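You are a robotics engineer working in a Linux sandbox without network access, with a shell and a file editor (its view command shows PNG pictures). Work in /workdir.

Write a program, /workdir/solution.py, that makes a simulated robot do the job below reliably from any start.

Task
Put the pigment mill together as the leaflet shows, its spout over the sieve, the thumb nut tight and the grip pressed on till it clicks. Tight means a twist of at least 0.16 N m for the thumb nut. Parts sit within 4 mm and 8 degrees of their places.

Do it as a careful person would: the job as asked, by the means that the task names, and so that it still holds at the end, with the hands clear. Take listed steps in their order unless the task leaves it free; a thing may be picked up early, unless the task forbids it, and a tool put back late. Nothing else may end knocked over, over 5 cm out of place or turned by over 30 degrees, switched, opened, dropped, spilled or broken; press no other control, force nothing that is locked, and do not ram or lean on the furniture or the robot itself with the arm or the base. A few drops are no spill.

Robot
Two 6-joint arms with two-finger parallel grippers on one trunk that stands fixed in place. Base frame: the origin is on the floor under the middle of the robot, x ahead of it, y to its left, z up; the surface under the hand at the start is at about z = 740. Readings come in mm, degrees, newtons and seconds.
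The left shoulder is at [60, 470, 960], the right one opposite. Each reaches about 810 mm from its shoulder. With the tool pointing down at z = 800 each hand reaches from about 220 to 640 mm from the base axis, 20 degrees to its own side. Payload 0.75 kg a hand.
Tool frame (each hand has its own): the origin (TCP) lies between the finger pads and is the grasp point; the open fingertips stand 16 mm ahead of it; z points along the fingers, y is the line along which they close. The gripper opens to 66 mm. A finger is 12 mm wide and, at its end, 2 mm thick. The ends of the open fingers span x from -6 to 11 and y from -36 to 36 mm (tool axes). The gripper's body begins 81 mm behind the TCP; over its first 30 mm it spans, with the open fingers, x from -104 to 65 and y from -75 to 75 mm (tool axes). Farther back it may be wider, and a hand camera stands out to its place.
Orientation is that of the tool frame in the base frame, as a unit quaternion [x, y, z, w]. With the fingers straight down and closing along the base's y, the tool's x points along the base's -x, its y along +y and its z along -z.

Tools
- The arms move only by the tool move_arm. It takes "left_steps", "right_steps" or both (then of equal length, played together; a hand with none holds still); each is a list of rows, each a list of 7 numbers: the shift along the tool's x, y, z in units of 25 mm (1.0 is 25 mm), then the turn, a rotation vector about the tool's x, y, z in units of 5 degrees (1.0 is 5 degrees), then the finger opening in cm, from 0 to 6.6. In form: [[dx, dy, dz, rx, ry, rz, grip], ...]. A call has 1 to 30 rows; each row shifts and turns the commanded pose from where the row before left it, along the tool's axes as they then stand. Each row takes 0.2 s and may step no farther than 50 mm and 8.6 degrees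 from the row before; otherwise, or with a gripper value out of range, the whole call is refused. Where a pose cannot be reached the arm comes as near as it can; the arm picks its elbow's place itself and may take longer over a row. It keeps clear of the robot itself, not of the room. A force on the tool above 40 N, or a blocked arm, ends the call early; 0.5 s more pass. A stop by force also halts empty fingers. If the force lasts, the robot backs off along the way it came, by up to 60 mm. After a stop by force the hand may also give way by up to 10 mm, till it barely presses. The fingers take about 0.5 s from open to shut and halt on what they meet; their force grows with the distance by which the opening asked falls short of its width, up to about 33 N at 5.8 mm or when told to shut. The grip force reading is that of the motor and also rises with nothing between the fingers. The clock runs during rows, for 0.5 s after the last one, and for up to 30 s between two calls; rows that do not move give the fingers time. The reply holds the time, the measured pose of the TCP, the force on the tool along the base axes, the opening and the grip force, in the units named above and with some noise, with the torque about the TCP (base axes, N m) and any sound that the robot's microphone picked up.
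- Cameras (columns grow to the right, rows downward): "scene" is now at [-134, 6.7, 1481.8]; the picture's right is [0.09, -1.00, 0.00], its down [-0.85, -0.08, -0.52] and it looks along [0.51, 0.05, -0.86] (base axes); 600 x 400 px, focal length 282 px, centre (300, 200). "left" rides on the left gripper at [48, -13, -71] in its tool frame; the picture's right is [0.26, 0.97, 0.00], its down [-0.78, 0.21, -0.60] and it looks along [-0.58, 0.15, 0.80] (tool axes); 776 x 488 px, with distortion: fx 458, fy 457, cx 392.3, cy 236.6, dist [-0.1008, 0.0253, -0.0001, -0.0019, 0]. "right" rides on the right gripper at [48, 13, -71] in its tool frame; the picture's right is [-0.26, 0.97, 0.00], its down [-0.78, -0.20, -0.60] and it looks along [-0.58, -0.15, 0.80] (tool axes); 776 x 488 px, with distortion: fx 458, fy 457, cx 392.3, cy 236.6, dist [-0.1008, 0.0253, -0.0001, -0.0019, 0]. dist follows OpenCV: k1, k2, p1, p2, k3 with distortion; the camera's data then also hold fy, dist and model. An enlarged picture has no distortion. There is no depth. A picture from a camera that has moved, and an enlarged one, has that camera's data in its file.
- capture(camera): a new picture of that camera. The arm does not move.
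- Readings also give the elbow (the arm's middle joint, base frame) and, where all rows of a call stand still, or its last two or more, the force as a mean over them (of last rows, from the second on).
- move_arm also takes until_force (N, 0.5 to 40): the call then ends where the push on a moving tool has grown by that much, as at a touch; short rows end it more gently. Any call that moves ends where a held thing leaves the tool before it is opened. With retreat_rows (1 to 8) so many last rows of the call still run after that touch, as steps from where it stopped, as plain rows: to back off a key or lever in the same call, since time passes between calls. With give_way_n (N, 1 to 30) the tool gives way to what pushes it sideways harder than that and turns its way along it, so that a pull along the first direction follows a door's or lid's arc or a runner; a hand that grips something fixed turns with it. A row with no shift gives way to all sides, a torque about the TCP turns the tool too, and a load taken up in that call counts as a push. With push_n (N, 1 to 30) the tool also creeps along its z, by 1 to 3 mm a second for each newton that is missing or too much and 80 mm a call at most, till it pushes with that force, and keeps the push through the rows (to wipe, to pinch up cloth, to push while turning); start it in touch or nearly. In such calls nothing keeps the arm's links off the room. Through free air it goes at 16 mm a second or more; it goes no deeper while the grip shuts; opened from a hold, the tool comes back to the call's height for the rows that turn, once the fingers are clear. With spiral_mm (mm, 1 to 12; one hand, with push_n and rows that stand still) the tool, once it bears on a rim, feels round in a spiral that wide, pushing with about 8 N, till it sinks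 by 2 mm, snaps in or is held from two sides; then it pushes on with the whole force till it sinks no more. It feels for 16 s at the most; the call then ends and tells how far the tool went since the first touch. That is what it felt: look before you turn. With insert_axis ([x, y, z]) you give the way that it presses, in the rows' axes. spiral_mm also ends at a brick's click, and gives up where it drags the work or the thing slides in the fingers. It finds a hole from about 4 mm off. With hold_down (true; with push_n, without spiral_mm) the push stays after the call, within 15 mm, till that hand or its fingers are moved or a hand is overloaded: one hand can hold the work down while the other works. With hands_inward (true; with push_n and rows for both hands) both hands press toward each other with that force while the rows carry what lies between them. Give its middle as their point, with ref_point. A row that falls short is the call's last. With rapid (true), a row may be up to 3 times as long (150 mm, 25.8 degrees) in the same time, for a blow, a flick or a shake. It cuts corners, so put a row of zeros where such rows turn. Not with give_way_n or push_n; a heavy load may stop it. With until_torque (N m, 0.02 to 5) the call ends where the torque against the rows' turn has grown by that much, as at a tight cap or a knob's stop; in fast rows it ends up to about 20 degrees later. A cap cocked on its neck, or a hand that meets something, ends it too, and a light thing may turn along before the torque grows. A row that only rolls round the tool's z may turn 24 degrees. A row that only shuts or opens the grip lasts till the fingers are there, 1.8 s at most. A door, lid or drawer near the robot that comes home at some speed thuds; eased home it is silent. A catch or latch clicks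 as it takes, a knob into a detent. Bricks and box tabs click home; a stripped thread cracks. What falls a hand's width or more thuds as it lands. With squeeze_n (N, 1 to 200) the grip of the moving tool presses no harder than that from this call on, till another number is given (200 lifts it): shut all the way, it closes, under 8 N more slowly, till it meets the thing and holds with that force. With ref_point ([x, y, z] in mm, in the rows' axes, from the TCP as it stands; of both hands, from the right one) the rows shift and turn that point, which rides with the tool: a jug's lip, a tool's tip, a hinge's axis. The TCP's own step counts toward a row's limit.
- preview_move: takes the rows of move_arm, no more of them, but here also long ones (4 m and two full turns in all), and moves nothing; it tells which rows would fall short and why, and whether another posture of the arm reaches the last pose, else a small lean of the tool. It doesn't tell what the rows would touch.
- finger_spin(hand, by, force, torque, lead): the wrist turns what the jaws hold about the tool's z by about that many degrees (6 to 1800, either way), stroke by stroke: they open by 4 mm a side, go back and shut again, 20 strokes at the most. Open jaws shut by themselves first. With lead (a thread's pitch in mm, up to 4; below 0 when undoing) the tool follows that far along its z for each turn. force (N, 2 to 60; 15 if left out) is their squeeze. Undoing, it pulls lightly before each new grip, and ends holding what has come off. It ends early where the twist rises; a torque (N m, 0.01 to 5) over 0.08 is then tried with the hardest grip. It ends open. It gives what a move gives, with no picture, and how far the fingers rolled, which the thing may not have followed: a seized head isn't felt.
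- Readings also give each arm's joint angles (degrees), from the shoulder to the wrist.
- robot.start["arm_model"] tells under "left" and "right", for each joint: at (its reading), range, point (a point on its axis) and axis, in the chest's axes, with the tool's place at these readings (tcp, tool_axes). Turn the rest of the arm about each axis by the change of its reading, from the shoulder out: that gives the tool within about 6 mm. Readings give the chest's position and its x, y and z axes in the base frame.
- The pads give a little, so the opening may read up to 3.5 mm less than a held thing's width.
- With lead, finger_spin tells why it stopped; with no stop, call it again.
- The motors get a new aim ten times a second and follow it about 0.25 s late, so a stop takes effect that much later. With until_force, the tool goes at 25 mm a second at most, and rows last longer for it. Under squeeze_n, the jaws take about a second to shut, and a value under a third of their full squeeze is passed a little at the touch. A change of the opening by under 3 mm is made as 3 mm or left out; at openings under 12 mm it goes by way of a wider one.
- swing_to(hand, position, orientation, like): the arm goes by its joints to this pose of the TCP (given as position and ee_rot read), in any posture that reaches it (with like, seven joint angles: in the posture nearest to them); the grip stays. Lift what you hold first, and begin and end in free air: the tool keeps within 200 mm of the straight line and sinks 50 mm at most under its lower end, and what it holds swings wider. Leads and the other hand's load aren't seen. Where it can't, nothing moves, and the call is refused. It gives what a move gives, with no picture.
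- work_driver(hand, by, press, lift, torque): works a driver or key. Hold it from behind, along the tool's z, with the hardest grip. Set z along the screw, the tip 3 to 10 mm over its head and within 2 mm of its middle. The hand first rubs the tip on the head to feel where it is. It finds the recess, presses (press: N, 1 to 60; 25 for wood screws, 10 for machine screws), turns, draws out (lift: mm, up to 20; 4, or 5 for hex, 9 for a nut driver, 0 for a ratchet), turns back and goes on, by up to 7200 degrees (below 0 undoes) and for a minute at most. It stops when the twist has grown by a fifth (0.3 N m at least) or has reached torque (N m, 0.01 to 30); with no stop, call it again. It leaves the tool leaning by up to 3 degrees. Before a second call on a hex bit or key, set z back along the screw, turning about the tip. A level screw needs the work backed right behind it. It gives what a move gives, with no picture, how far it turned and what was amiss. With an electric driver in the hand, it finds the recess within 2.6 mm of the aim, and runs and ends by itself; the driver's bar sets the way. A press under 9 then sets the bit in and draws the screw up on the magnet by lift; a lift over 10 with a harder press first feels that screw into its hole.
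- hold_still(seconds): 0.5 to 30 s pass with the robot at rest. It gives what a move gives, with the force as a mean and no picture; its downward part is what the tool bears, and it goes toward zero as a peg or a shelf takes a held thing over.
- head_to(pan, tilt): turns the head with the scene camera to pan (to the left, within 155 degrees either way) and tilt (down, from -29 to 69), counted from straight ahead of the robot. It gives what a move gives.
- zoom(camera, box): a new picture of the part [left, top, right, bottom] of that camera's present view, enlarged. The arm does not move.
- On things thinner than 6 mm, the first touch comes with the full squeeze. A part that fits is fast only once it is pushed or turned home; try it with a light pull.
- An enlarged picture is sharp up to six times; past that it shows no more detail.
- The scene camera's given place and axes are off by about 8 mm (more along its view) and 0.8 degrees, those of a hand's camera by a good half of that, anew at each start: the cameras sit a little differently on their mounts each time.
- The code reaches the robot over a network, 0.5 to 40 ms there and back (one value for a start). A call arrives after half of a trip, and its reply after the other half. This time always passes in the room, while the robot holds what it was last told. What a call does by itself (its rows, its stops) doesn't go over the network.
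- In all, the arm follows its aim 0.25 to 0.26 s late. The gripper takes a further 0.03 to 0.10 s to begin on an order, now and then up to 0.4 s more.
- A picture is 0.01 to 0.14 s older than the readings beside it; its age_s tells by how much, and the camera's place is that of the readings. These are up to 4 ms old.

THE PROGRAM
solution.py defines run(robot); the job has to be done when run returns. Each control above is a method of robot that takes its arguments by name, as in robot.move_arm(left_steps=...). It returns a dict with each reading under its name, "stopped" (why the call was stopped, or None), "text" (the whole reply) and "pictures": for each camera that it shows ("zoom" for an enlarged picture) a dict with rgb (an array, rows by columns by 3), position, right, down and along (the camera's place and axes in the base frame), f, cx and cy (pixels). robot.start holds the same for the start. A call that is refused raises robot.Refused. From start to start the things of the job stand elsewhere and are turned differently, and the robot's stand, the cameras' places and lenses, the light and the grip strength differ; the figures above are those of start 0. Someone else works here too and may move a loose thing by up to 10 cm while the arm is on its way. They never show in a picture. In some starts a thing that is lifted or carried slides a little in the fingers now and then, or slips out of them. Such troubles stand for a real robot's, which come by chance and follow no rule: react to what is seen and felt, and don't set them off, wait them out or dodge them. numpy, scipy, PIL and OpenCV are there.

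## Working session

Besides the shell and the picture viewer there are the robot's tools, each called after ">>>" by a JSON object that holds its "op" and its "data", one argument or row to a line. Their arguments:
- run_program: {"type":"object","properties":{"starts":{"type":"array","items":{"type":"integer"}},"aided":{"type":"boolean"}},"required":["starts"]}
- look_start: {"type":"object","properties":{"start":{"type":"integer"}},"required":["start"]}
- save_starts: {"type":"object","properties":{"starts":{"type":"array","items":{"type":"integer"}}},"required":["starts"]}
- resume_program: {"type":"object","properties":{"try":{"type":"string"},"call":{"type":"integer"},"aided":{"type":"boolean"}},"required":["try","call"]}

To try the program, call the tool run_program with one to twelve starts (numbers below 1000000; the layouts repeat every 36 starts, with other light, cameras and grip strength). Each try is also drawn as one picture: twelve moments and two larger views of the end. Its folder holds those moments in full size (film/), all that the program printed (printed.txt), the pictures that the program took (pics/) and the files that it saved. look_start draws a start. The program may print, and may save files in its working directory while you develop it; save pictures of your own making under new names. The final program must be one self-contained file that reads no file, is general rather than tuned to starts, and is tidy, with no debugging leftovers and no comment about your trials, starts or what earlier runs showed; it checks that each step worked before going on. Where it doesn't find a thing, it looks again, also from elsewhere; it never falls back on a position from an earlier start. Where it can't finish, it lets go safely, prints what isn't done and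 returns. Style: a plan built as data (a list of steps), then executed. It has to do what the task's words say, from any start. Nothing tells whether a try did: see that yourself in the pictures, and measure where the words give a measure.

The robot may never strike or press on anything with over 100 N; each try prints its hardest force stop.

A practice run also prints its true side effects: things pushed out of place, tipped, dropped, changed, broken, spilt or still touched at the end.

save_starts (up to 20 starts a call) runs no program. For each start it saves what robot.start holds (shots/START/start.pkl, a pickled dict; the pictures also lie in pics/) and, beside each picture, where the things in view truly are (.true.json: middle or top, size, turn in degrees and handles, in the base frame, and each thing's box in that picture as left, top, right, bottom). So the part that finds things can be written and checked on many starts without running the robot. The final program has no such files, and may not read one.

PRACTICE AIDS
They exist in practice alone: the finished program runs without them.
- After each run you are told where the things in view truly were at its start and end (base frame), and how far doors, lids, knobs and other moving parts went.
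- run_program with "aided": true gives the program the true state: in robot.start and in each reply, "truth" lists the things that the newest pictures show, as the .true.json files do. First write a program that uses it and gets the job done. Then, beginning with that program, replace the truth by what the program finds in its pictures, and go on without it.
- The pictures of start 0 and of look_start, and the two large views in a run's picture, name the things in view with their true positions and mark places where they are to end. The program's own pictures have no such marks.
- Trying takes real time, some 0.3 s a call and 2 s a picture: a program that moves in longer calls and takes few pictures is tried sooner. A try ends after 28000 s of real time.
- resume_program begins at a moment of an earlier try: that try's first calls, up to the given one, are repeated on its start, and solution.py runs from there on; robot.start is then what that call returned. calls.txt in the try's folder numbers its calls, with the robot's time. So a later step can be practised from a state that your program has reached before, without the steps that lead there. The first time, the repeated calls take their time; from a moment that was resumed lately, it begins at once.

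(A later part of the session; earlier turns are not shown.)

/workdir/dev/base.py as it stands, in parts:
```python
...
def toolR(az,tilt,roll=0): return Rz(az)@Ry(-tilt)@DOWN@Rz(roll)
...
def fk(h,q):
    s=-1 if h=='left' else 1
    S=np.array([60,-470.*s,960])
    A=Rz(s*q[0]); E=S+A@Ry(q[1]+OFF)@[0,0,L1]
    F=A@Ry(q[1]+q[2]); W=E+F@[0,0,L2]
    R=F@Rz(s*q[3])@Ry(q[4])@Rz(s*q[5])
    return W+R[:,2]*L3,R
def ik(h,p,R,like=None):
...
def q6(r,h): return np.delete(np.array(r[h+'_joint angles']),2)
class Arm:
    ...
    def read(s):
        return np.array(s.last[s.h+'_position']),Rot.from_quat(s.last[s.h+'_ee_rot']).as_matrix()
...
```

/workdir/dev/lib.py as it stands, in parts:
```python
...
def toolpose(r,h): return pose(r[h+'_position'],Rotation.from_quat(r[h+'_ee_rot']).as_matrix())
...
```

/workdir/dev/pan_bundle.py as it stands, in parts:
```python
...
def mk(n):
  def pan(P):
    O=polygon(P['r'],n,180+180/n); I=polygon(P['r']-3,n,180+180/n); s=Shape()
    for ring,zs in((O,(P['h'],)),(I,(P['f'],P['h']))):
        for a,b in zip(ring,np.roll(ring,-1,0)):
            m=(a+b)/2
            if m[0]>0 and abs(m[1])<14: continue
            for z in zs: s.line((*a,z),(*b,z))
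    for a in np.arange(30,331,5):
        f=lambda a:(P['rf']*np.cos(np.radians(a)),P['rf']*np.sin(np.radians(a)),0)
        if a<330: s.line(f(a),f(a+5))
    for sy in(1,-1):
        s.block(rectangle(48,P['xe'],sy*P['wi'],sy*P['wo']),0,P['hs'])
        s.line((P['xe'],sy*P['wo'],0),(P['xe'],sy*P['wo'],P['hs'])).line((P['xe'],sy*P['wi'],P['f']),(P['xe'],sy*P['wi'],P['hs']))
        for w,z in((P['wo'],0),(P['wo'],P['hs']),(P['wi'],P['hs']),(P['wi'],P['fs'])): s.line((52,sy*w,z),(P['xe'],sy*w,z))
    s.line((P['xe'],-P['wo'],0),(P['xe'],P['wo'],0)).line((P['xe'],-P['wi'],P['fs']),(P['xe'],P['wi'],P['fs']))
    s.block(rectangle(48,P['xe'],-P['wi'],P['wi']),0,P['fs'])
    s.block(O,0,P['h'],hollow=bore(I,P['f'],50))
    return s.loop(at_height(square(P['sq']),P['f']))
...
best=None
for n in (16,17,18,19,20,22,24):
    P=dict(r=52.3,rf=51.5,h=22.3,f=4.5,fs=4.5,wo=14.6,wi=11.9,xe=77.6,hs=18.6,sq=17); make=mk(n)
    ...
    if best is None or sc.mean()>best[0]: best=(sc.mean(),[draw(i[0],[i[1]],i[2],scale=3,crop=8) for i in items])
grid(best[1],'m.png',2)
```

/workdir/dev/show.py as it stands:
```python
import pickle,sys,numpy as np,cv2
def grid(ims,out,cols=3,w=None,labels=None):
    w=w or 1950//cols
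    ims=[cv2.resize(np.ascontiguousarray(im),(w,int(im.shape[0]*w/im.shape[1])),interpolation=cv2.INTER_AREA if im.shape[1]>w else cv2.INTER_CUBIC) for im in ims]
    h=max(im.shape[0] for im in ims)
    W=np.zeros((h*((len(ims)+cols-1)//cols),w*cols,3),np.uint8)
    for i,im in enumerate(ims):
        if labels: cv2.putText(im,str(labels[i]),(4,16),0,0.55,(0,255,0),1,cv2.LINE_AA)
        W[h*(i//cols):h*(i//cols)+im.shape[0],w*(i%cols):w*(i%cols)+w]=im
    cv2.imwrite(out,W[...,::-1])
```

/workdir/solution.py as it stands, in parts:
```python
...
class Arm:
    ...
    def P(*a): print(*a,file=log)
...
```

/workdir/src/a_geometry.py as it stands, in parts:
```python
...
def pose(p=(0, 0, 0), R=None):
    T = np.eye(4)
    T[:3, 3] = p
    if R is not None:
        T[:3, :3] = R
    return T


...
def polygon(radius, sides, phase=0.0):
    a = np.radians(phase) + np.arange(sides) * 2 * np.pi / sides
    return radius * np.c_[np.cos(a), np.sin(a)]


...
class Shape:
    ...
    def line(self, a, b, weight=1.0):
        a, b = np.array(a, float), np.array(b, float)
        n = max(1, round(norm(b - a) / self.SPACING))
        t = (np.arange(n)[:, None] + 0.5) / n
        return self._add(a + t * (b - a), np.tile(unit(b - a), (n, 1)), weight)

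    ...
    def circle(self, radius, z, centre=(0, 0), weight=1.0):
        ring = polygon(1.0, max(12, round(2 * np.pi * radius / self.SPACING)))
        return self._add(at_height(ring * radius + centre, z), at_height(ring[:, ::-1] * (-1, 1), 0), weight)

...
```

View /workdir/m.png

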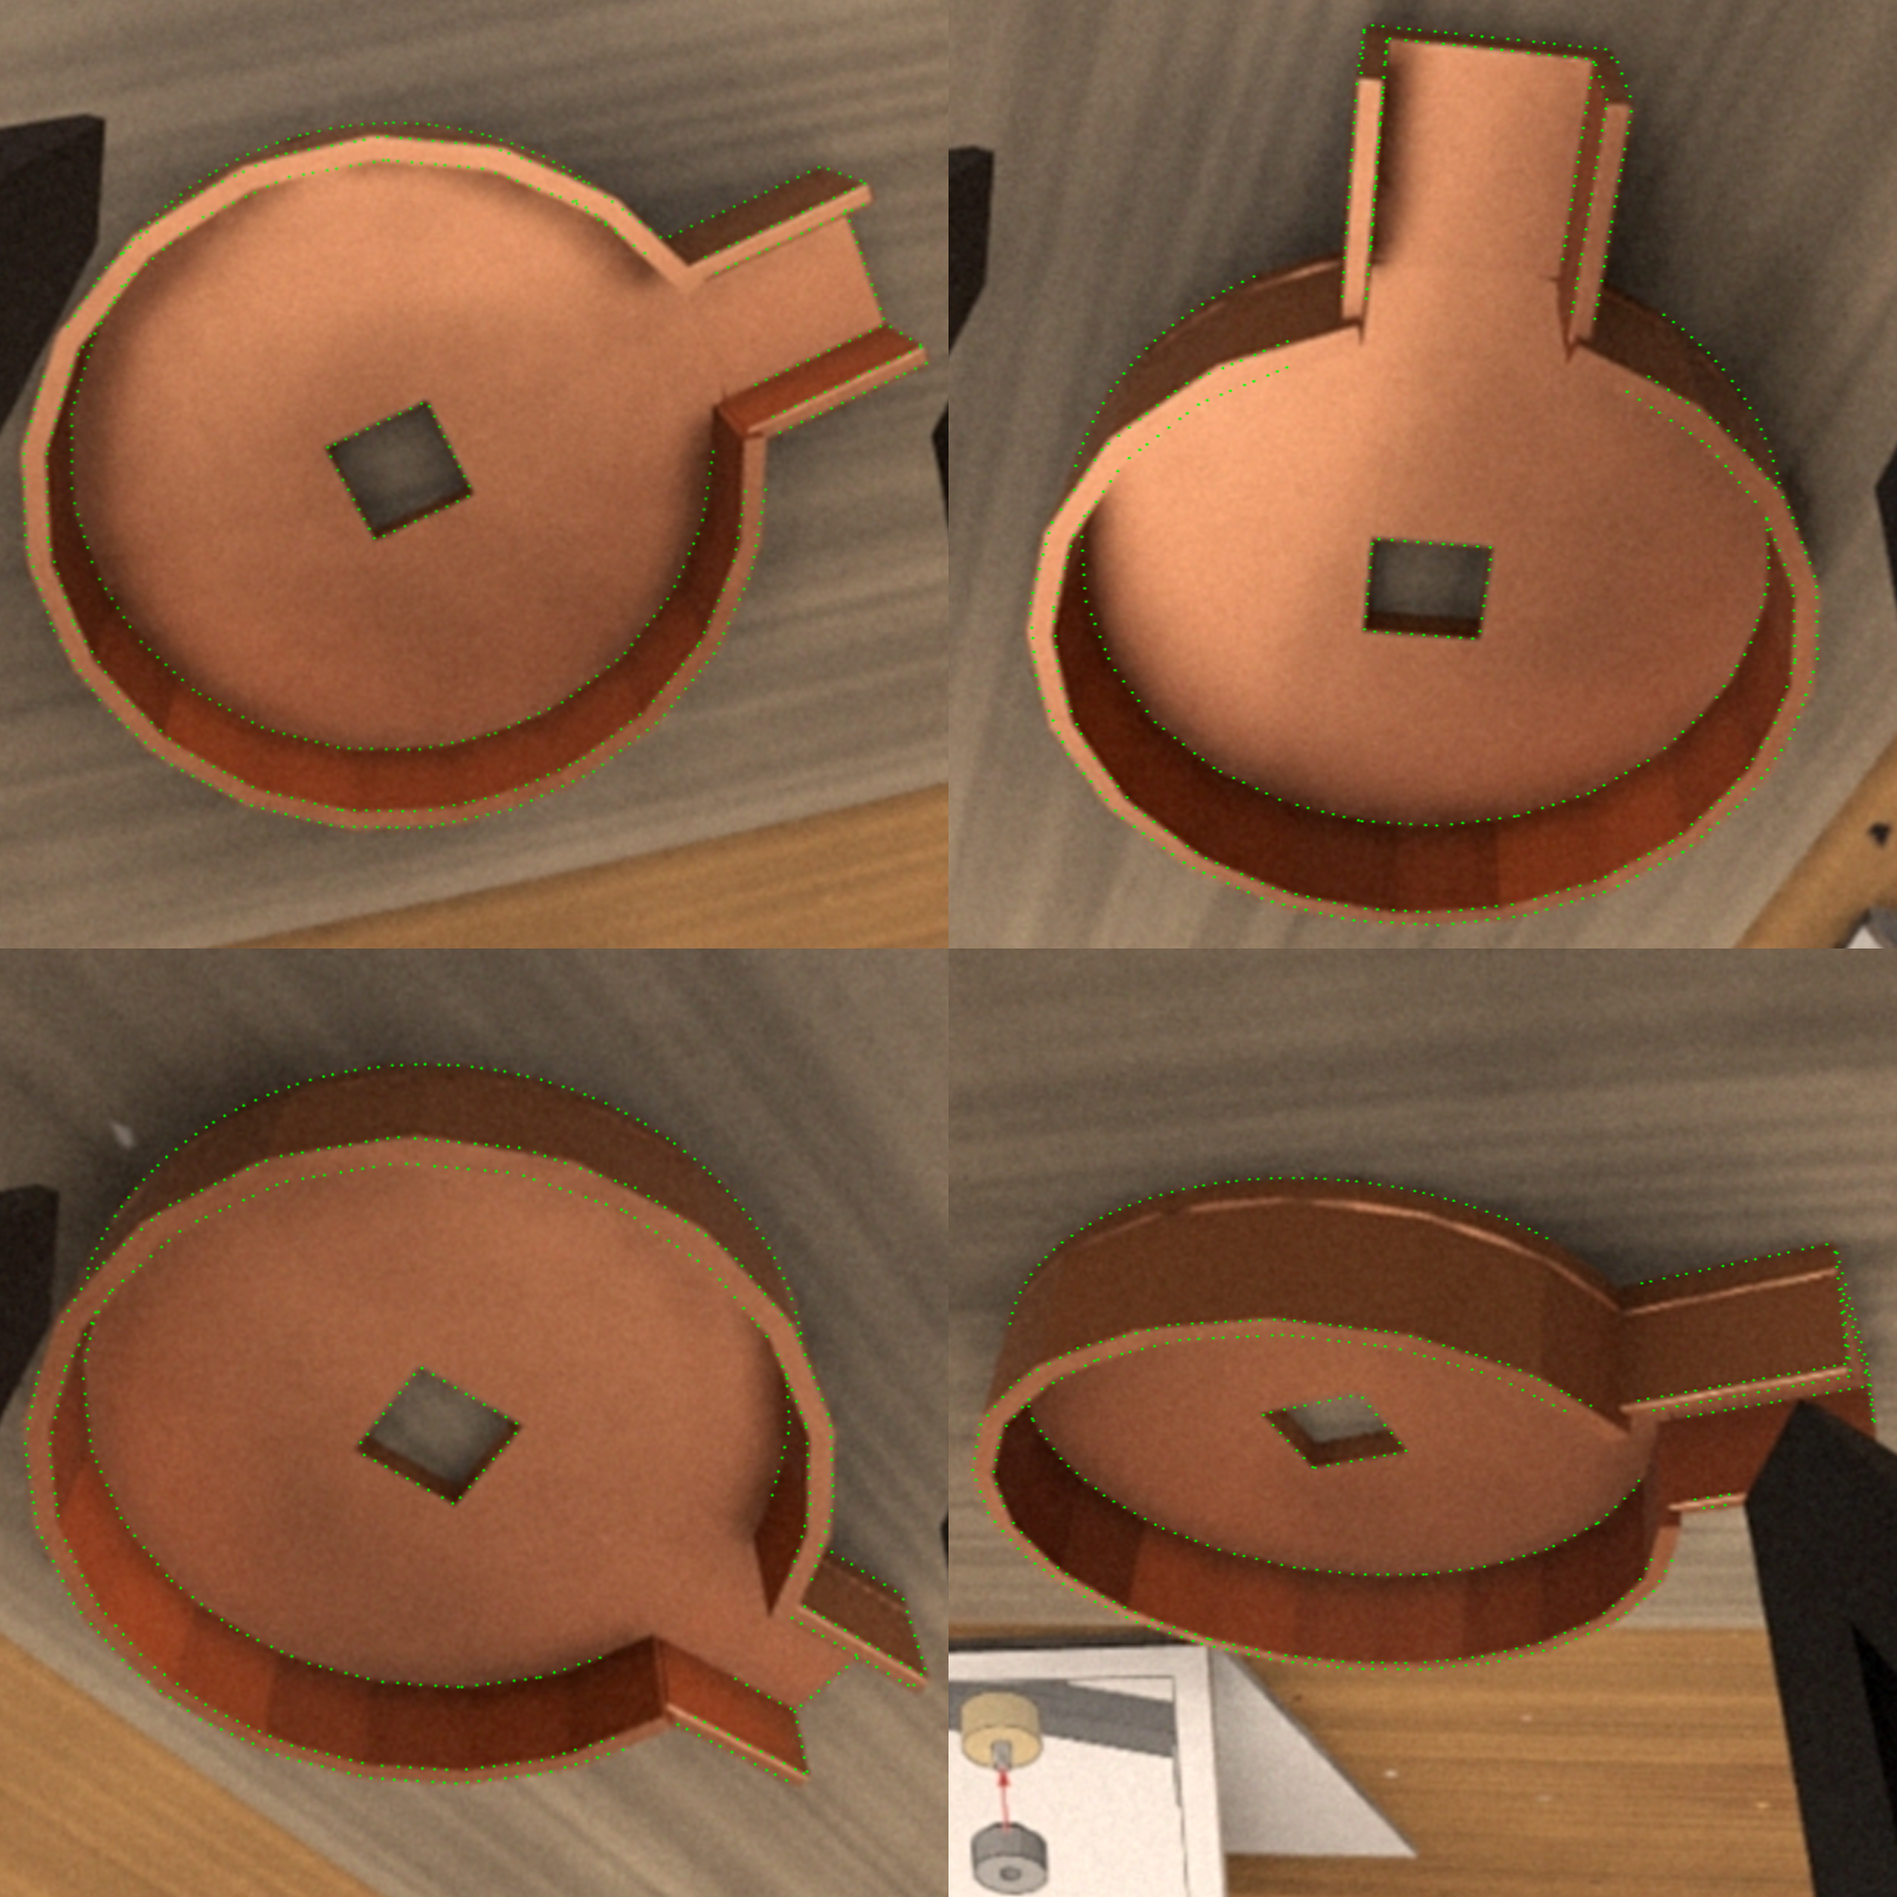

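```bash
cd /workdir && python3 - <<'EOF'
s=open('dev/pan_bundle.py').read()
s=s.replace("O=polygon(P['r'],n,180+180/n); I=polygon(P['r']-3,n,180+180/n)","A=np.radians(np.linspace(P['a0'],360-P['a0'],n+1)); U=np.c_[np.cos(A),np.sin(A)]; O=U*P['r']; I=U*(P['r']-P['t'])")
s=s.replace("for a,b in zip(ring,np.roll(ring,-1,0)):","for a,b in zip(ring,ring[1:]):").replace("            if m[0]>0 and abs(m[1])<14: continue\n","")
s=s.replace("(16,17,18,19,20,22,24)","(15,16,17,18,19,21)").replace("r=52.3,","a0=14,t=3,r=52.3,")
s=s.replace("grid(best[1],'m.png',2)","")
open('dev/pan_bundle.py','w').write(s)
EOF
python3 dev/pan_bundle.py
```

```text
{'name': 'copper pan', 'centre': [507.0, 254.0, 763.0], 'size': [130.0, 104.0, 23.0], 'yaw': 105.0, 'tilt': 0, 'foot_top_z': [752.0, 775.0]}
15 4 score 0.716 0.69 a0=12.00(0.35) t=3.32(0.04) r=52.79(0.16) rf=51.93(0.17) h=22.44(0.13) f=4.68(0.14) fs=4.58(0.17) wo=14.50(0.07) wi=11.77(0.06) xe=78.14(0.24) hs=18.75(0.14) sq=16.79(0.12)
16 4 score 0.731 0.7 a0=11.36(0.35) t=3.30(0.04) r=52.68(0.16) rf=51.90(0.17) h=22.47(0.13) f=4.70(0.14) fs=4.57(0.18) wo=14.50(0.07) wi=11.77(0.06) xe=78.14(0.24) hs=18.76(0.14) sq=16.80(0.13)
17 4 score 0.753 0.72 a0=10.81(0.34) t=3.30(0.04) r=52.59(0.16) rf=51.92(0.17) h=22.46(0.13) f=4.70(0.14) fs=4.56(0.17) wo=14.50(0.07) wi=11.78(0.06) xe=78.13(0.24) hs=18.73(0.14) sq=16.81(0.13)
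18 4 score 0.839 0.77 a0=14.00(0.34) t=3.30(0.04) r=52.52(0.16) rf=51.97(0.17) h=22.42(0.13) f=4.68(0.13) fs=4.55(0.17) wo=14.50(0.07) wi=11.78(0.06) xe=78.17(0.24) hs=18.73(0.14) sq=16.81(0.12)
19 4 score 0.777 0.75 a0=17.24(0.38) t=3.31(0.04) r=52.45(0.16) rf=51.98(0.17) h=22.41(0.13) f=4.63(0.13) fs=4.55(0.17) wo=14.50(0.07) wi=11.77(0.06) xe=78.18(0.24) hs=18.74(0.14) sq=16.81(0.12)
21 4 score 0.775 0.74 a0=16.91(0.42) t=3.30(0.04) r=52.36(0.16) rf=51.96(0.17) h=22.42(0.13) f=4.65(0.13) fs=4.56(0.17) wo=14.49(0.07) wi=11.77(0.06) xe=78.17(0.24) hs=18.77(0.14) sq=16.80(0.12)
```

```bash
cd /workdir && cat dev/base.py > solution.py && cat >> solution.py <<'EOF'

def run(robot):
    rng=np.random.default_rng(1)
    A={h:Arm(robot,h) for h in('left','right')}
    D=[]; log=open('log.txt','w')
    def send(paths,hold,tag):
        kw={}
        for h,a in A.items():
            rows=[]
            for q in paths[h]:
                p,R=fk(h,q)
                rows.append([float(x) for x in (*(a.R.T@(p-a.p)/25),*(Rot.from_matrix(a.R.T@R).as_rotvec(degrees=True)/5),6.6)]); a.p,a.R,a.q=p,R,q
            kw[h+'_steps']=rows+[[0,0,0,0,0,0,6.6]]*hold
        r=robot.move_arm(**kw)
        D.append(dict(tag=tag,paths=paths,hold=hold,read={k:v for k,v in r.items() if k not in('pictures','truth')})); return r
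    def still(s):
        r=robot.hold_still(seconds=s); D.append(dict(tag='still',s=s,read={k:v for k,v in r.items() if k not in('pictures','truth')}))
    for h,a in A.items(): a.q=ik(h,a.p,a.R,a.q)
    D.append(dict(tag='start',q={h:a.q for h,a in A.items()},read={k:v for k,v in robot.start.items() if k not in('pictures','truth')}))
    for p,az,tilt in (([400,250,1000],-30,0),([560,150,1000],-40,35),([330,380,880],0,-10),([500,140,1010],-70,50)):
        goal={h:ik(h,np.array([p[0],p[1]*s,p[2]]),toolR(az*s,tilt),A[h].q) for h,s in(('left',1),('right',-1))}
        print(goal,file=log)
        send({h:[A[h].q+(goal[h]-A[h].q)*(i+1)/20 for i in range(20)] for h in A},0,'go')
        for s in(.5,.5,1,3,8): still(s)
        for k in range(45):
            amp=np.array([.6,1.8,1.8,1.,1.2,1.2])*rng.choice([.5,1,1.6])
            send({h:[goal[h]+rng.uniform(-1,1,6)*amp*[1,1,1,1,1,1]*0.8] for h in A},int(rng.integers(0,4)),'step')
            if k%9==8: still(3)
    for h in A:
        for d in (3,0.5,40):
            a=A[h]; p=a.p+[0,0,d]; a.p=p; q=ik(h,p,a.R,a.q)
            try:
                r=robot.swing_to(hand=h,position=p.tolist(),orientation=Rot.from_matrix(a.R).as_quat().tolist(),like=np.insert(q,2,0).tolist())
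                print(p,q,r['text'],file=log)
            except robot.Refused as e: print('refused',e,file=log)
    pickle.dump(D,open('data.pkl','wb'))
EOF
python3 - <<'EOF'
import json
for i in range(20):
    T={t['name']:t for t in json.load(open(f'/workdir/shots/{i}/pics/000_scene.true.json'))} if isinstance(json.load(open(f'/workdir/shots/{i}/pics/000_scene.true.json')),list) else None
    if T is None: print(json.load(open(f'/workdir/shots/{i}/pics/000_scene.true.json')).keys()); break
    print(i,' '.join(f"{n.split()[-1][:4] if 'stone' not in n else n[:3]}({t['centre'][0]:.0f},{t['centre'][1]:.0f}{',t%d'%t['tilt'] if t.get('tilt') else ''})" for n,t in sorted(T.items()) if n not in('mill leaflet','blue work t-shirt','mill work board','crank arm')))
EOF
```

```text
dict_keys(['time_s', 'things'])
```

>>> {"op": "run_program", "data": {
  "starts": [0,13]
}}

```text
start 0: the program crashed; ended at 121 s after 73 calls; force stops 0; side effects: none; picture: runs/006_start0/film.png
truly, at the start (base frame, mm): china cup middle [609.0, -310.0, 764.0], turned -23.0 degrees; brass sieve middle [334.0, -283.0, 762.0], turned -4.0 degrees; copper pan middle [576.0, 361.0, 763.0], turned -155.0 degrees; grey bed stone middle [401.0, 375.0, 768.0], turned -9.0 degrees; red runner stone middle [392.0, 284.0, 769.0], turned -3.0 degrees; crank arm middle [539.0, -253.0, 780.0], turned -90.0 degrees; brass collar middle [399.0, 147.0, 759.0], turned 20.0 degrees; thumb nut middle [385.0, -376.0, 760.0], turned 138.0 degrees; wooden grip middle [285.0, -219.0, 761.0], turned 146.0 degrees; mill stand middle [474.0, 0.0, 835.0], turned -90.0 degrees; mill work board middle [444.0, 5.0, 751.0], turned -90.0 degrees
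truly, at the end (base frame, mm): china cup middle [609.0, -310.0, 764.0], turned -23.0 degrees; brass sieve middle [334.0, -283.0, 762.0], turned -4.0 degrees; copper pan middle [576.0, 361.0, 763.0], turned -155.0 degrees; grey bed stone middle [401.0, 375.0, 768.0], turned -9.0 degrees; red runner stone middle [392.0, 284.0, 769.0], turned -3.0 degrees; crank arm middle [539.0, -253.0, 780.0], turned -90.0 degrees; brass collar middle [399.0, 147.0, 759.0], turned 20.0 degrees; thumb nut middle [385.0, -376.0, 760.0], turned 138.0 degrees; wooden grip middle [285.0, -219.0, 761.0], turned 146.0 degrees; mill stand middle [474.0, 0.0, 835.0], turned -90.0 degrees; mill leaflet middle [731.0, 7.0, 873.0], turned -87.0 degrees; mill work board middle [444.0, 5.0, 751.0], turned -90.0 degrees
Traceback (most recent call last):
  File "solution.py", line 85, in run
    send({h:[goal[h]+rng.uniform(-1,1,6)*amp*[1,1,1,1,1,1]*0.8] for h in A},int(rng.integers(0,4)),'step')
    ~~~~^^^^^^^^^^^^^^^^^^^^^^^^^^^^^^^^^^^^^^^^^^^^^^^^^^^^^^^^^^^^^^^^^^^^^^^^^^^^^^^^^^^^^^^^^^^^^^^^^^
  File "solution.py", line 72, in send
    r=robot.move_arm(**kw)
Refused: row 1 steps farther than a row can; nothing moved

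start 13: the program crashed; ended at 118 s after 73 calls; force stops 0; side effects: none; picture: runs/006_start13/film.png
truly, at the start (base frame, mm): china cup middle [318.0, -202.0, 769.0], turned -153.0 degrees; brass sieve middle [307.0, 10.0, 762.0], turned -121.0 degrees; copper pan middle [507.0, 254.0, 763.0], turned 105.0 degrees; grey bed stone middle [388.0, 370.0, 768.0], turned 5.0 degrees; red runner stone middle [357.0, 230.0, 769.0], turned 116.0 degrees; crank arm middle [539.0, -253.0, 780.0], turned -90.0 degrees; brass collar middle [344.0, 145.0, 759.0], turned -165.0 degrees; thumb nut middle [314.0, -86.0, 760.0], turned 107.0 degrees; wooden grip middle [442.0, -378.0, 765.0], turned -107.0 degrees; mill stand middle [474.0, 0.0, 835.0], turned -90.0 degrees; mill work board middle [444.0, 5.0, 751.0], turned -90.0 degrees; mill leaflet middle [736.0, -15.0, 873.0], turned -84.0 degrees; blue work t-shirt middle [482.0, 552.0, 784.0], its own corners (two of the hem, then the upper outer ends) [[576.0, 560.0, 744.0], [472.0, 533.0, 742.0], [563.0, 681.0, 752.0], [551.0, 493.0, 741.0]], the middle of its top edge [372.0, 584.0, 744.0], 12% lying open
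truly, at the end (base frame, mm): china cup middle [318.0, -202.0, 769.0], turned -153.0 degrees; brass sieve middle [307.0, 10.0, 762.0], turned -121.0 degrees; copper pan middle [507.0, 254.0, 763.0], turned 105.0 degrees; grey bed stone middle [388.0, 370.0, 768.0], turned 5.0 degrees; red runner stone middle [357.0, 230.0, 769.0], turned 116.0 degrees; crank arm middle [539.0, -253.0, 780.0], turned -90.0 degrees; brass collar middle [344.0, 145.0, 759.0], turned -165.0 degrees; thumb nut middle [314.0, -86.0, 760.0], turned 107.0 degrees; wooden grip middle [442.0, -378.0, 765.0], turned -107.0 degrees; mill stand middle [474.0, 0.0, 835.0], turned -90.0 degrees; mill leaflet middle [736.0, -15.0, 873.0], turned -84.0 degrees; mill work board middle [444.0, 5.0, 751.0], turned -90.0 degrees
Traceback (most recent call last):
  File "solution.py", line 85, in run
    send({h:[goal[h]+rng.uniform(-1,1,6)*amp*[1,1,1,1,1,1]*0.8] for h in A},int(rng.integers(0,4)),'step')
    ~~~~^^^^^^^^^^^^^^^^^^^^^^^^^^^^^^^^^^^^^^^^^^^^^^^^^^^^^^^^^^^^^^^^^^^^^^^^^^^^^^^^^^^^^^^^^^^^^^^^^^
  File "solution.py", line 72, in send
    r=robot.move_arm(**kw)
Refused: row 1 steps farther than a row can; nothing moved
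```

```bash
cd /workdir && python3 - <<'EOF'
s=open('solution.py').read()
s=s.replace("send({h:[goal[h]+rng.uniform(-1,1,6)*amp*[1,1,1,1,1,1]*0.8] for h in A},int(rng.integers(0,4)),'step')",
"""while True:
                g={h:[goal[h]+rng.uniform(-1,1,6)*amp*0.8] for h in A}
                if all(np.linalg.norm(fk(h,g[h][0])[0]-A[h].p)<48 and Rot.from_matrix(A[h].R.T@fk(h,g[h][0])[1]).magnitude()<.14 for h in A): break
            send(g,int(rng.integers(0,4)),'step')""")
open('solution.py','w').write(s)
EOF
python3 - <<'EOF'
import json
for i in range(20):
    T={t['name']:t for t in json.load(open(f'/workdir/shots/{i}/pics/000_scene.true.json'))['things']}
    print(i,' '.join(f"{n.split()[-1][:3] if 'stone' not in n else n[:3]}({t['centre'][0]:.0f},{t['centre'][1]:.0f}{',t%d'%t['tilt'] if t.get('tilt') else ''})" for n,t in sorted(T.items()) if n not in('mill leaflet','blue work t-shirt','mill work board','crank arm')))
EOF
```

```text
0 col(399,147) sie(334,-283) cup(609,-310,t22) pan(576,361) gre(401,375) sta(474,0) red(392,284) nut(385,-376) gri(285,-219,t63)
1 col(712,279) sie(421,-208) cup(513,-335) pan(619,307) gre(511,328) sta(574,0) red(463,174) nut(493,-151) gri(412,-266,t86)
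2 col(413,240) sie(333,-89,t27) cup(380,-162) pan(601,373) gre(407,337) sta(524,0) red(468,420,t18) nut(451,-269) gri(444,-149,t86)
3 col(434,515) sie(280,130,t23) cup(350,1) pan(550,522) gre(356,554) sta(474,150) red(416,409) nut(361,87) gri(310,-169,t86)
4 col(423,239) sie(466,-256) cup(332,-371) pan(600,337,t10) gre(545,145) sta(474,0) red(409,143) nut(465,-325) gri(646,-309,t86)
5 col(489,198) sie(477,-271) cup(413,-71) pan(664,351) gre(483,335) sta(574,50) red(610,471,t17) nut(455,-140) gri(494,-418,t86)
6 col(594,232) sie(656,-280,t25) cup(368,-339) pan(624,374) gre(453,467,t20) sta(524,50) red(455,297) nut(439,-217) gri(379,-30,t86)
7 col(449,292) sie(381,52) cup(660,-229,t22) pan(593,343) gre(568,242) sta(524,50) red(427,207) nut(417,-34) gri(324,-133,t103)
8 col(522,-34) sie(436,-581) cup(359,-384) pan(622,144,t8) gre(445,147) sta(474,-200) red(387,67) nut(316,-584) gri(562,-240,t86)
9 col(568,323) sie(308,-83) cup(281,30,t25) pan(573,459) gre(347,527) sta(474,150) red(392,355) nut(283,-234,t43) gri(427,-128,t86)
10 col(438,415,t30) sie(284,-105,t28) cup(451,-261) pan(569,351) gre(344,268) sta(474,0) red(471,231) nut(284,-306,t46) gri(375,-36,t86)
11 col(448,232) sie(300,-146) cup(554,-431) pan(611,247,t8) gre(355,340) sta(474,-50) red(396,138) nut(322,-231) gri(476,-454,t113)
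12 col(406,148) sie(328,-241) cup(364,-381) pan(569,347) gre(394,375) sta(474,0) red(397,242) nut(278,-386,t90) gri(474,-214,t86)
13 col(344,145) sie(307,10) cup(318,-202) pan(507,254) gre(388,370) sta(474,0) red(357,230) nut(314,-86) gri(442,-378,t84)
14 col(345,468,t26) sie(347,-99) cup(444,-264) pan(556,378) gre(405,328) sta(474,50) red(418,220) nut(300,-218) gri(335,-352,t60)
15 col(458,190) sie(442,-177) cup(454,-272) pan(565,352) gre(371,292) sta(474,0) red(546,186) nut(342,17) gri(487,-384,t86)
16 col(523,194) sie(301,-53) cup(331,-330) pan(519,357) gre(388,327) sta(474,50) red(625,322) nut(566,90) gri(244,-105,t86)
17 col(600,140) sie(373,49) cup(448,-340) pan(563,309) gre(410,253) sta(524,-50) red(397,147) nut(333,-179,t22) gri(495,-190,t86)
18 col(523,376) sie(400,-91) cup(394,-352) pan(647,357) gre(403,403) sta(524,0) red(446,313) nut(372,-215) gri(387,-159,t86)
19 col(516,412,t38) sie(412,-62) cup(476,-303) pan(553,191) gre(418,158) sta(524,0) red(547,323) nut(330,-77,t19) gri(602,-366,t86)
```

>>> {"op": "run_program", "data": {
  "starts": [13]
}}

```text
start 13: the program ran to its end; ended at 339 s after 230 calls; force stops 0; side effects: none; picture: runs/007_start13/film.png
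truly, at the start (base frame, mm): china cup middle [318.0, -202.0, 769.0], turned -153.0 degrees; brass sieve middle [307.0, 10.0, 762.0], turned -121.0 degrees; copper pan middle [507.0, 254.0, 763.0], turned 105.0 degrees; grey bed stone middle [388.0, 370.0, 768.0], turned 5.0 degrees; red runner stone middle [357.0, 230.0, 769.0], turned 116.0 degrees; crank arm middle [539.0, -253.0, 780.0], turned -90.0 degrees; brass collar middle [344.0, 145.0, 759.0], turned -165.0 degrees; thumb nut middle [314.0, -86.0, 760.0], turned 107.0 degrees; wooden grip middle [442.0, -378.0, 765.0], turned -107.0 degrees; mill stand middle [474.0, 0.0, 835.0], turned -90.0 degrees; mill work board middle [444.0, 5.0, 751.0], turned -90.0 degrees; mill leaflet middle [736.0, -15.0, 873.0], turned -84.0 degrees; blue work t-shirt middle [482.0, 552.0, 784.0], its own corners (two of the hem, then the upper outer ends) [[576.0, 560.0, 744.0], [472.0, 533.0, 742.0], [563.0, 681.0, 752.0], [551.0, 493.0, 741.0]], the middle of its top edge [372.0, 584.0, 744.0], 12% lying open
truly, at the end (base frame, mm): china cup middle [318.0, -202.0, 769.0], turned -153.0 degrees; brass sieve middle [307.0, 10.0, 762.0], turned -121.0 degrees; copper pan middle [507.0, 254.0, 763.0], turned 105.0 degrees; grey bed stone middle [388.0, 370.0, 768.0], turned 5.0 degrees; red runner stone middle [357.0, 230.0, 769.0], turned 116.0 degrees; crank arm middle [539.0, -253.0, 780.0], turned -90.0 degrees; brass collar middle [344.0, 145.0, 759.0], turned -165.0 degrees; thumb nut middle [314.0, -86.0, 760.0], turned 107.0 degrees; wooden grip middle [442.0, -378.0, 765.0], turned -107.0 degrees; mill stand middle [474.0, 0.0, 835.0], turned -90.0 degrees; mill work board middle [444.0, 5.0, 751.0],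 turned -90.0 degrees; mill leaflet middle [736.0, -15.0, 873.0], turned -84.0 degrees
```

```bash
cd /workdir && cut -c1-420 runs/007_start13/log.txt | head -24; cat > dev/dyn.py <<'EOF'
exec(open('/workdir/dev/lib.py').read())
D=pickle.load(open('runs/007_start13/data.pkl','rb'))
print(D[8]['read'])
def qread(r,h):
    q=base.q6(r,h); T=toolpose(r,h)
    def res(x): return np.r_[(x-q)/.04,gap(pose(*base.fk(h,x)),T)/[.07,.07,.07,.04,.04,.04]]
    o=least_squares(res,q); return o.x,o.fun
h='left'; qc=D[0]['q'][h]; t0=0
for d in D[1:30]:
    if 'paths' in d: qc=d['paths'][h][-1]
    q,f=qread(d['read'],h); print(d['tag'],d.get('hold'),round(d['read']['t']-t0,2),qc-q,q,np.abs(f).max().round(1)); t0=d['read']['t']
EOF
python3 dev/dyn.py
```

```text
{'left': array([3.29052429e+01, 9.56183402e+00, 8.93042368e+01, 3.97569335e-16,
       8.11339292e+01, 2.90524292e+00]), 'right': array([3.29052429e+01, 9.56183402e+00, 8.93042368e+01, 3.97569335e-16,
       8.11339292e+01, 2.90524292e+00])}
{'left': array([ 30.86351913,  25.55433222,  72.37369309,   7.0807427 ,
        47.63341274, -12.28983286]), 'right': array([ 30.86351913,  25.55433222,  72.37369309,   7.0807427 ,
        47.63341274, -12.28983286])}
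{'left': array([ 16.45683853,   3.38584797, 123.31484334,   3.16685654,
        62.93291827,  14.77787041]), 'right': array([ 16.45683853,   3.38584797, 123.31484334,   3.16685654,
        62.93291827,  14.77787041])}
{'left': array([ 25.66036748,  16.92916569,  90.78738454,  50.23146494,
        44.15123446, -72.90036484]), 'right': array([ 25.66036748,  16.92916569,  90.78738454,  50.23146494,
        44.15123446, -72.90036484])}
[502.5882951  141.69688448 999.16396907] [ 25.35178287  18.14331428  90.69831881  50.27352426  44.25381193
 -72.95087092] t: 335.5
left_position: [500.8, 140.5, 993.1]
left_ee_rot: [0.52, 0.747, -0.246, 0.332]
left_force: [-1.6, 0.4, 1.4]
left_ft_torque: [-0.04, -0.07, 0.04]
left_width: 66.1
left_grasp_force: 0.1
left_joint angles: [25.5, 18.6, 0.0, 91.0, 50.5, 44.4, -73.5]
left_elbow: [197.0, 405.1, 1225.2]
right_position: [500.1, -139.9, 1006.5]
right_ee_rot: [-0.526, 0.741, 0.242, 0.34]
{'stopped': None, 'text': "t: 22.6\nleft_position: [403.3, 247.5, 1005.8]\nleft_ee_rot: [0.261, 0.965, -0.004, 0.011]\nleft_force: [-4.6, 2.2, -2.8]\nleft_mean force: [-3.69, 1.64, -2.7]\nleft_ft_torque: [-0.02, -0.13, 0.07]\nleft_width: 66.1\nleft_grasp_force: 0.1\nleft_joint angles: [32.9, 9.3, 0.0, 88.5, 0.1, 80.9, 2.5]\nleft_elbow: [150.0, 412.0, 1246.0]\nright_position: [397.4, -245.9, 1000.6]\nright_ee_rot: [-0.257, 0.966, 0.009, -0.008]\nright_force: [6.5, 4.1, 0.9]\nright_mean force: [6.25, 4.26, 0.82]\nright_ft_torque: [-0.03, -0.07, -0.03]\nright_width: 66.1\nright_grasp_force: 0.1\nright_joint angles: [32.9, 10.0, 0.0, 88.6, 1.3, 82.0, 2.9]\nright_elbow: [152.9, -409.9, 1244.8]\nleft joints allow a turn about the tool's z of: [170.0, -170.0]\nright joints allow a turn about the tool's z of: [170.0, -170.0]\nchest position: [-0.2, 0.0, 960.1]\nchest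 axes: [[1.0, 0.0, 0.0], [0.0, 1.0, 0.0], [0.0, 0.0, 1.0]]\nhead pan, tilt: [-6.1, 58.3]", 't': 22.6, 'left_position': [403.3, 247.5, 1005.8], 'left_ee_rot': [0.261, 0.965, -0.004, 0.011], 'left_force': [-4.6, 2.2, -2.8], 'left_mean force': [-3.69, 1.64, -2.7], 'left_ft_torque': [-0.02, -0.13, 0.07], 'left_width': 66.1, 'left_grasp_force': 0.1, 'left_joint angles': [32.9, 9.3, 0.0, 88.5, 0.1, 80.9, 2.5], 'left_elbow': [150.0, 412.0, 1246.0], 'right_position': [397.4, -245.9, 1000.6], 'right_ee_rot': [-0.257, 0.966, 0.009, -0.008], 'right_force': [6.5, 4.1, 0.9], 'right_mean force': [6.25, 4.26, 0.82], 'right_ft_torque': [-0.03, -0.07, -0.03], 'right_width': 66.1, 'right_grasp_force': 0.1, 'right_joint angles': [32.9, 10.0, 0.0, 88.6, 1.3, 82.0, 2.9], 'right_elbow': [152.9, -409.9, 1244.8], "left joints allow a turn about the tool's z of": [170.0, -170.0], "right joints allow a turn about the tool's z of": [170.0, -170.0], 'chest position': [-0.2, 0.0, 960.1], 'chest axes': [[1.0, 0.0, 0.0], [0.0, 1.0, 0.0], [0.0, 0.0, 1.0]], 'head pan, tilt': [-6.1, 58.3]}
go 0 4.6 [-0.24 -0.66  0.31 -0.32 -0.03 -0.39] [33.14 10.22 89.    0.32 81.17  3.3 ] 1.5
still None 1.0 [-0.26 -0.67  0.33 -0.22 -0.1  -0.3 ] [33.16 10.23 88.98  0.22 81.23  3.21] 1.7
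still None 1.0 [-0.25 -0.66  0.33 -0.22 -0.11 -0.3 ] [33.15 10.22 88.98  0.22 81.24  3.21] 1.5
still None 1.5 [-0.22 -0.64  0.33 -0.23 -0.12 -0.29] [33.13 10.2  88.97  0.23 81.26  3.19] 1.1
still None 3.5 [-0.19 -0.56  0.31 -0.24 -0.15 -0.33] [33.1  10.12 89.    0.24 81.28  3.23] 0.9
still None 8.5 [-0.16 -0.46  0.27 -0.21 -0.14 -0.31] [33.07 10.03 89.03  0.21 81.28  3.22] 0.8
step 2 1.2 [ 0.26 -0.79  0.43 -0.44 -0.02  0.41] [33.08  9.33 90.17  0.14 81.    3.13] 1.4
step 3 1.3 [-0.18  0.1  -0.26 -0.25 -0.3  -0.11] [32.9   9.33 88.51  0.1  80.86  2.56] 1.5
step 2 1.1 [-0.11 -0.21  0.45 -0.08 -0.33  0.41] [32.91  9.28 89.53  0.09 81.09  2.61] 1.3
step 0 0.7 [ 0.16  0.65  0.05 -0.37 -0.27  0.32] [32.88  9.93 89.53 -0.01 82.06  2.61] 1.3
step 0 0.7 [ 0.4  -0.68 -0.24  0.03 -0.23  0.42] [32.97  8.82 87.62  0.88 82.47  3.64] 1.1
step 1 1.0 [-0.19  0.73  0.72 -0.09 -0.83 -0.38] [32.66  9.48 89.99  1.28 80.89  3.23] 1.5
step 3 1.3 [ 0.13  0.49 -0.17 -0.23 -0.46  0.13] [33.36  9.81 88.3   0.91 80.71  3.8 ] 0.9
step 0 0.7 [-0.12 -0.9   0.07 -0.58 -0.5  -0.08] [32.87  8.19 88.14  0.38 80.43  3.39] 1.0
step 3 1.3 [ 0.02  0.69  0.24 -0.02  0.17 -0.25] [32.81  8.93 88.63  0.42 80.72  2.92] 0.9
still None 3.5 [ 0.02  0.64  0.17 -0.04  0.11 -0.25] [32.8   8.98 88.7   0.44 80.77  2.92] 1.0
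step 1 0.9 [ 0.17  0.43  0.32 -0.22  0.06  0.23] [32.82  9.07 89.1   0.49 81.29  2.54] 1.8
step 1 1.0 [ 0.21  0.86  0.16 -0.14  0.11  0.53] [32.82 10.87 90.41  0.89 81.82  2.67] 0.7
step 0 0.7 [ 0.13 -0.75 -0.42 -0.38 -0.33  0.11] [32.78 10.72 89.43  0.6  81.49  2.46] 1.2
step 0 0.7 [-0.04 -0.74  0.55 -0.35 -0.07  0.67] [32.78  9.07 90.33  0.07 82.66  2.62] 1.7
step 3 1.3 [ 0.22  0.32 -0.15 -0.19 -0.49  0.28] [32.81  9.04 89.65  0.1  81.51  2.63] 1.5
step 0 0.7 [ 0.22 -0.71 -0.26 -0.01 -0.46  0.56] [33.31  8.05 88.66  1.28 80.87  3.42] 1.3
step 1 0.9 [-0.25  0.52  0.09 -0.3   0.16 -0.13] [33.1   9.01 88.67  0.08 81.03  2.93] 1.7
step 3 1.4 [-0.03 -0.67  0.43 -0.15  0.19  0.13] [32.69  9.01 90.21  0.21 81.47  2.83] 0.8
step 3 1.3 [ 0.03  0.32 -0.23 -0.32 -0.09  0.17] [32.71  9.26 89.02  0.49 81.01  2.38] 1.0
still None 3.5 [ 0.05  0.27 -0.13 -0.31 -0.05  0.23] [32.69  9.3  88.92  0.48 80.97  2.32] 1.6
step 3 1.3 [ 0.23  0.3   0.61 -0.14 -0.12  0.1 ] [32.82  9.51 89.19  0.49 80.79  2.44] 1.0
step 0 0.7 [ 0.34  0.3   0.4  -0.62 -0.01  0.46] [32.8   9.7  89.21 -0.12 81.01  2.8 ] 0.6
step 1 1.0 [ 0.27 -0.37 -0.38 -0.12 -0.23 -0.21] [32.82  9.67 89.    0.38 80.95  2.72] 2.3
```

```bash
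cd /workdir && cat > dev/dyn.py <<'EOF'
exec(open('/workdir/dev/lib.py').read())
D=pickle.load(open('runs/007_start13/data.pkl','rb'))
def qread(r,h):
    q=base.q6(r,h); T=toolpose(r,h)
    def res(x): return np.r_[(x-q)/.04,gap(pose(*base.fk(h,x)),T)/[.07,.07,.07,.04,.04,.04]]
    o=least_squares(res,q); return o.x,o.fun
im=np.full((4*330,6*330,3),255,np.uint8); out={}
for hi,h in enumerate(('left','right')):
    qc=D[0]['q'][h]; post=-1; q0=None; rows=[]
    for d in D[1:]:
        qc0=qc
        if 'paths' in d: qc=d['paths'][h][-1]
        if d['tag']=='go': post+=1
        q,f=qread(d['read'],h)
        if d['tag']=='step':
            rows.append((post,d['hold'],qc0,q0,qc,q))
            for j in range(6):
                col=[(255,0,0),(0,160,0),(0,0,255),(0,0,0)]
                cv2.circle(im,(int(j*330+165+(qc-q0)[j]*50),int(hi*660+165-(qc-q)[j]*110)),2,col[post],-1)
                cv2.circle(im,(int(j*330+165+(qc-q0)[j]*50),int(hi*660+330+165-(qc-q)[j]*110)),2,col[d['hold']],-1)
        q0=q
    out[h]=rows
for j in range(6):
    cv2.line(im,(j*330+165,0),(j*330+165,1320),(200,200,200))
    for r in range(4): cv2.line(im,(0,r*330+165),(1980,r*330+165),(200,200,200))
cv2.imwrite('m.png',im[...,::-1]); pickle.dump(out,open('dev/dyn.pkl','wb'))
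EOF
python3 dev/dyn.py
```

```text
(no output)
```

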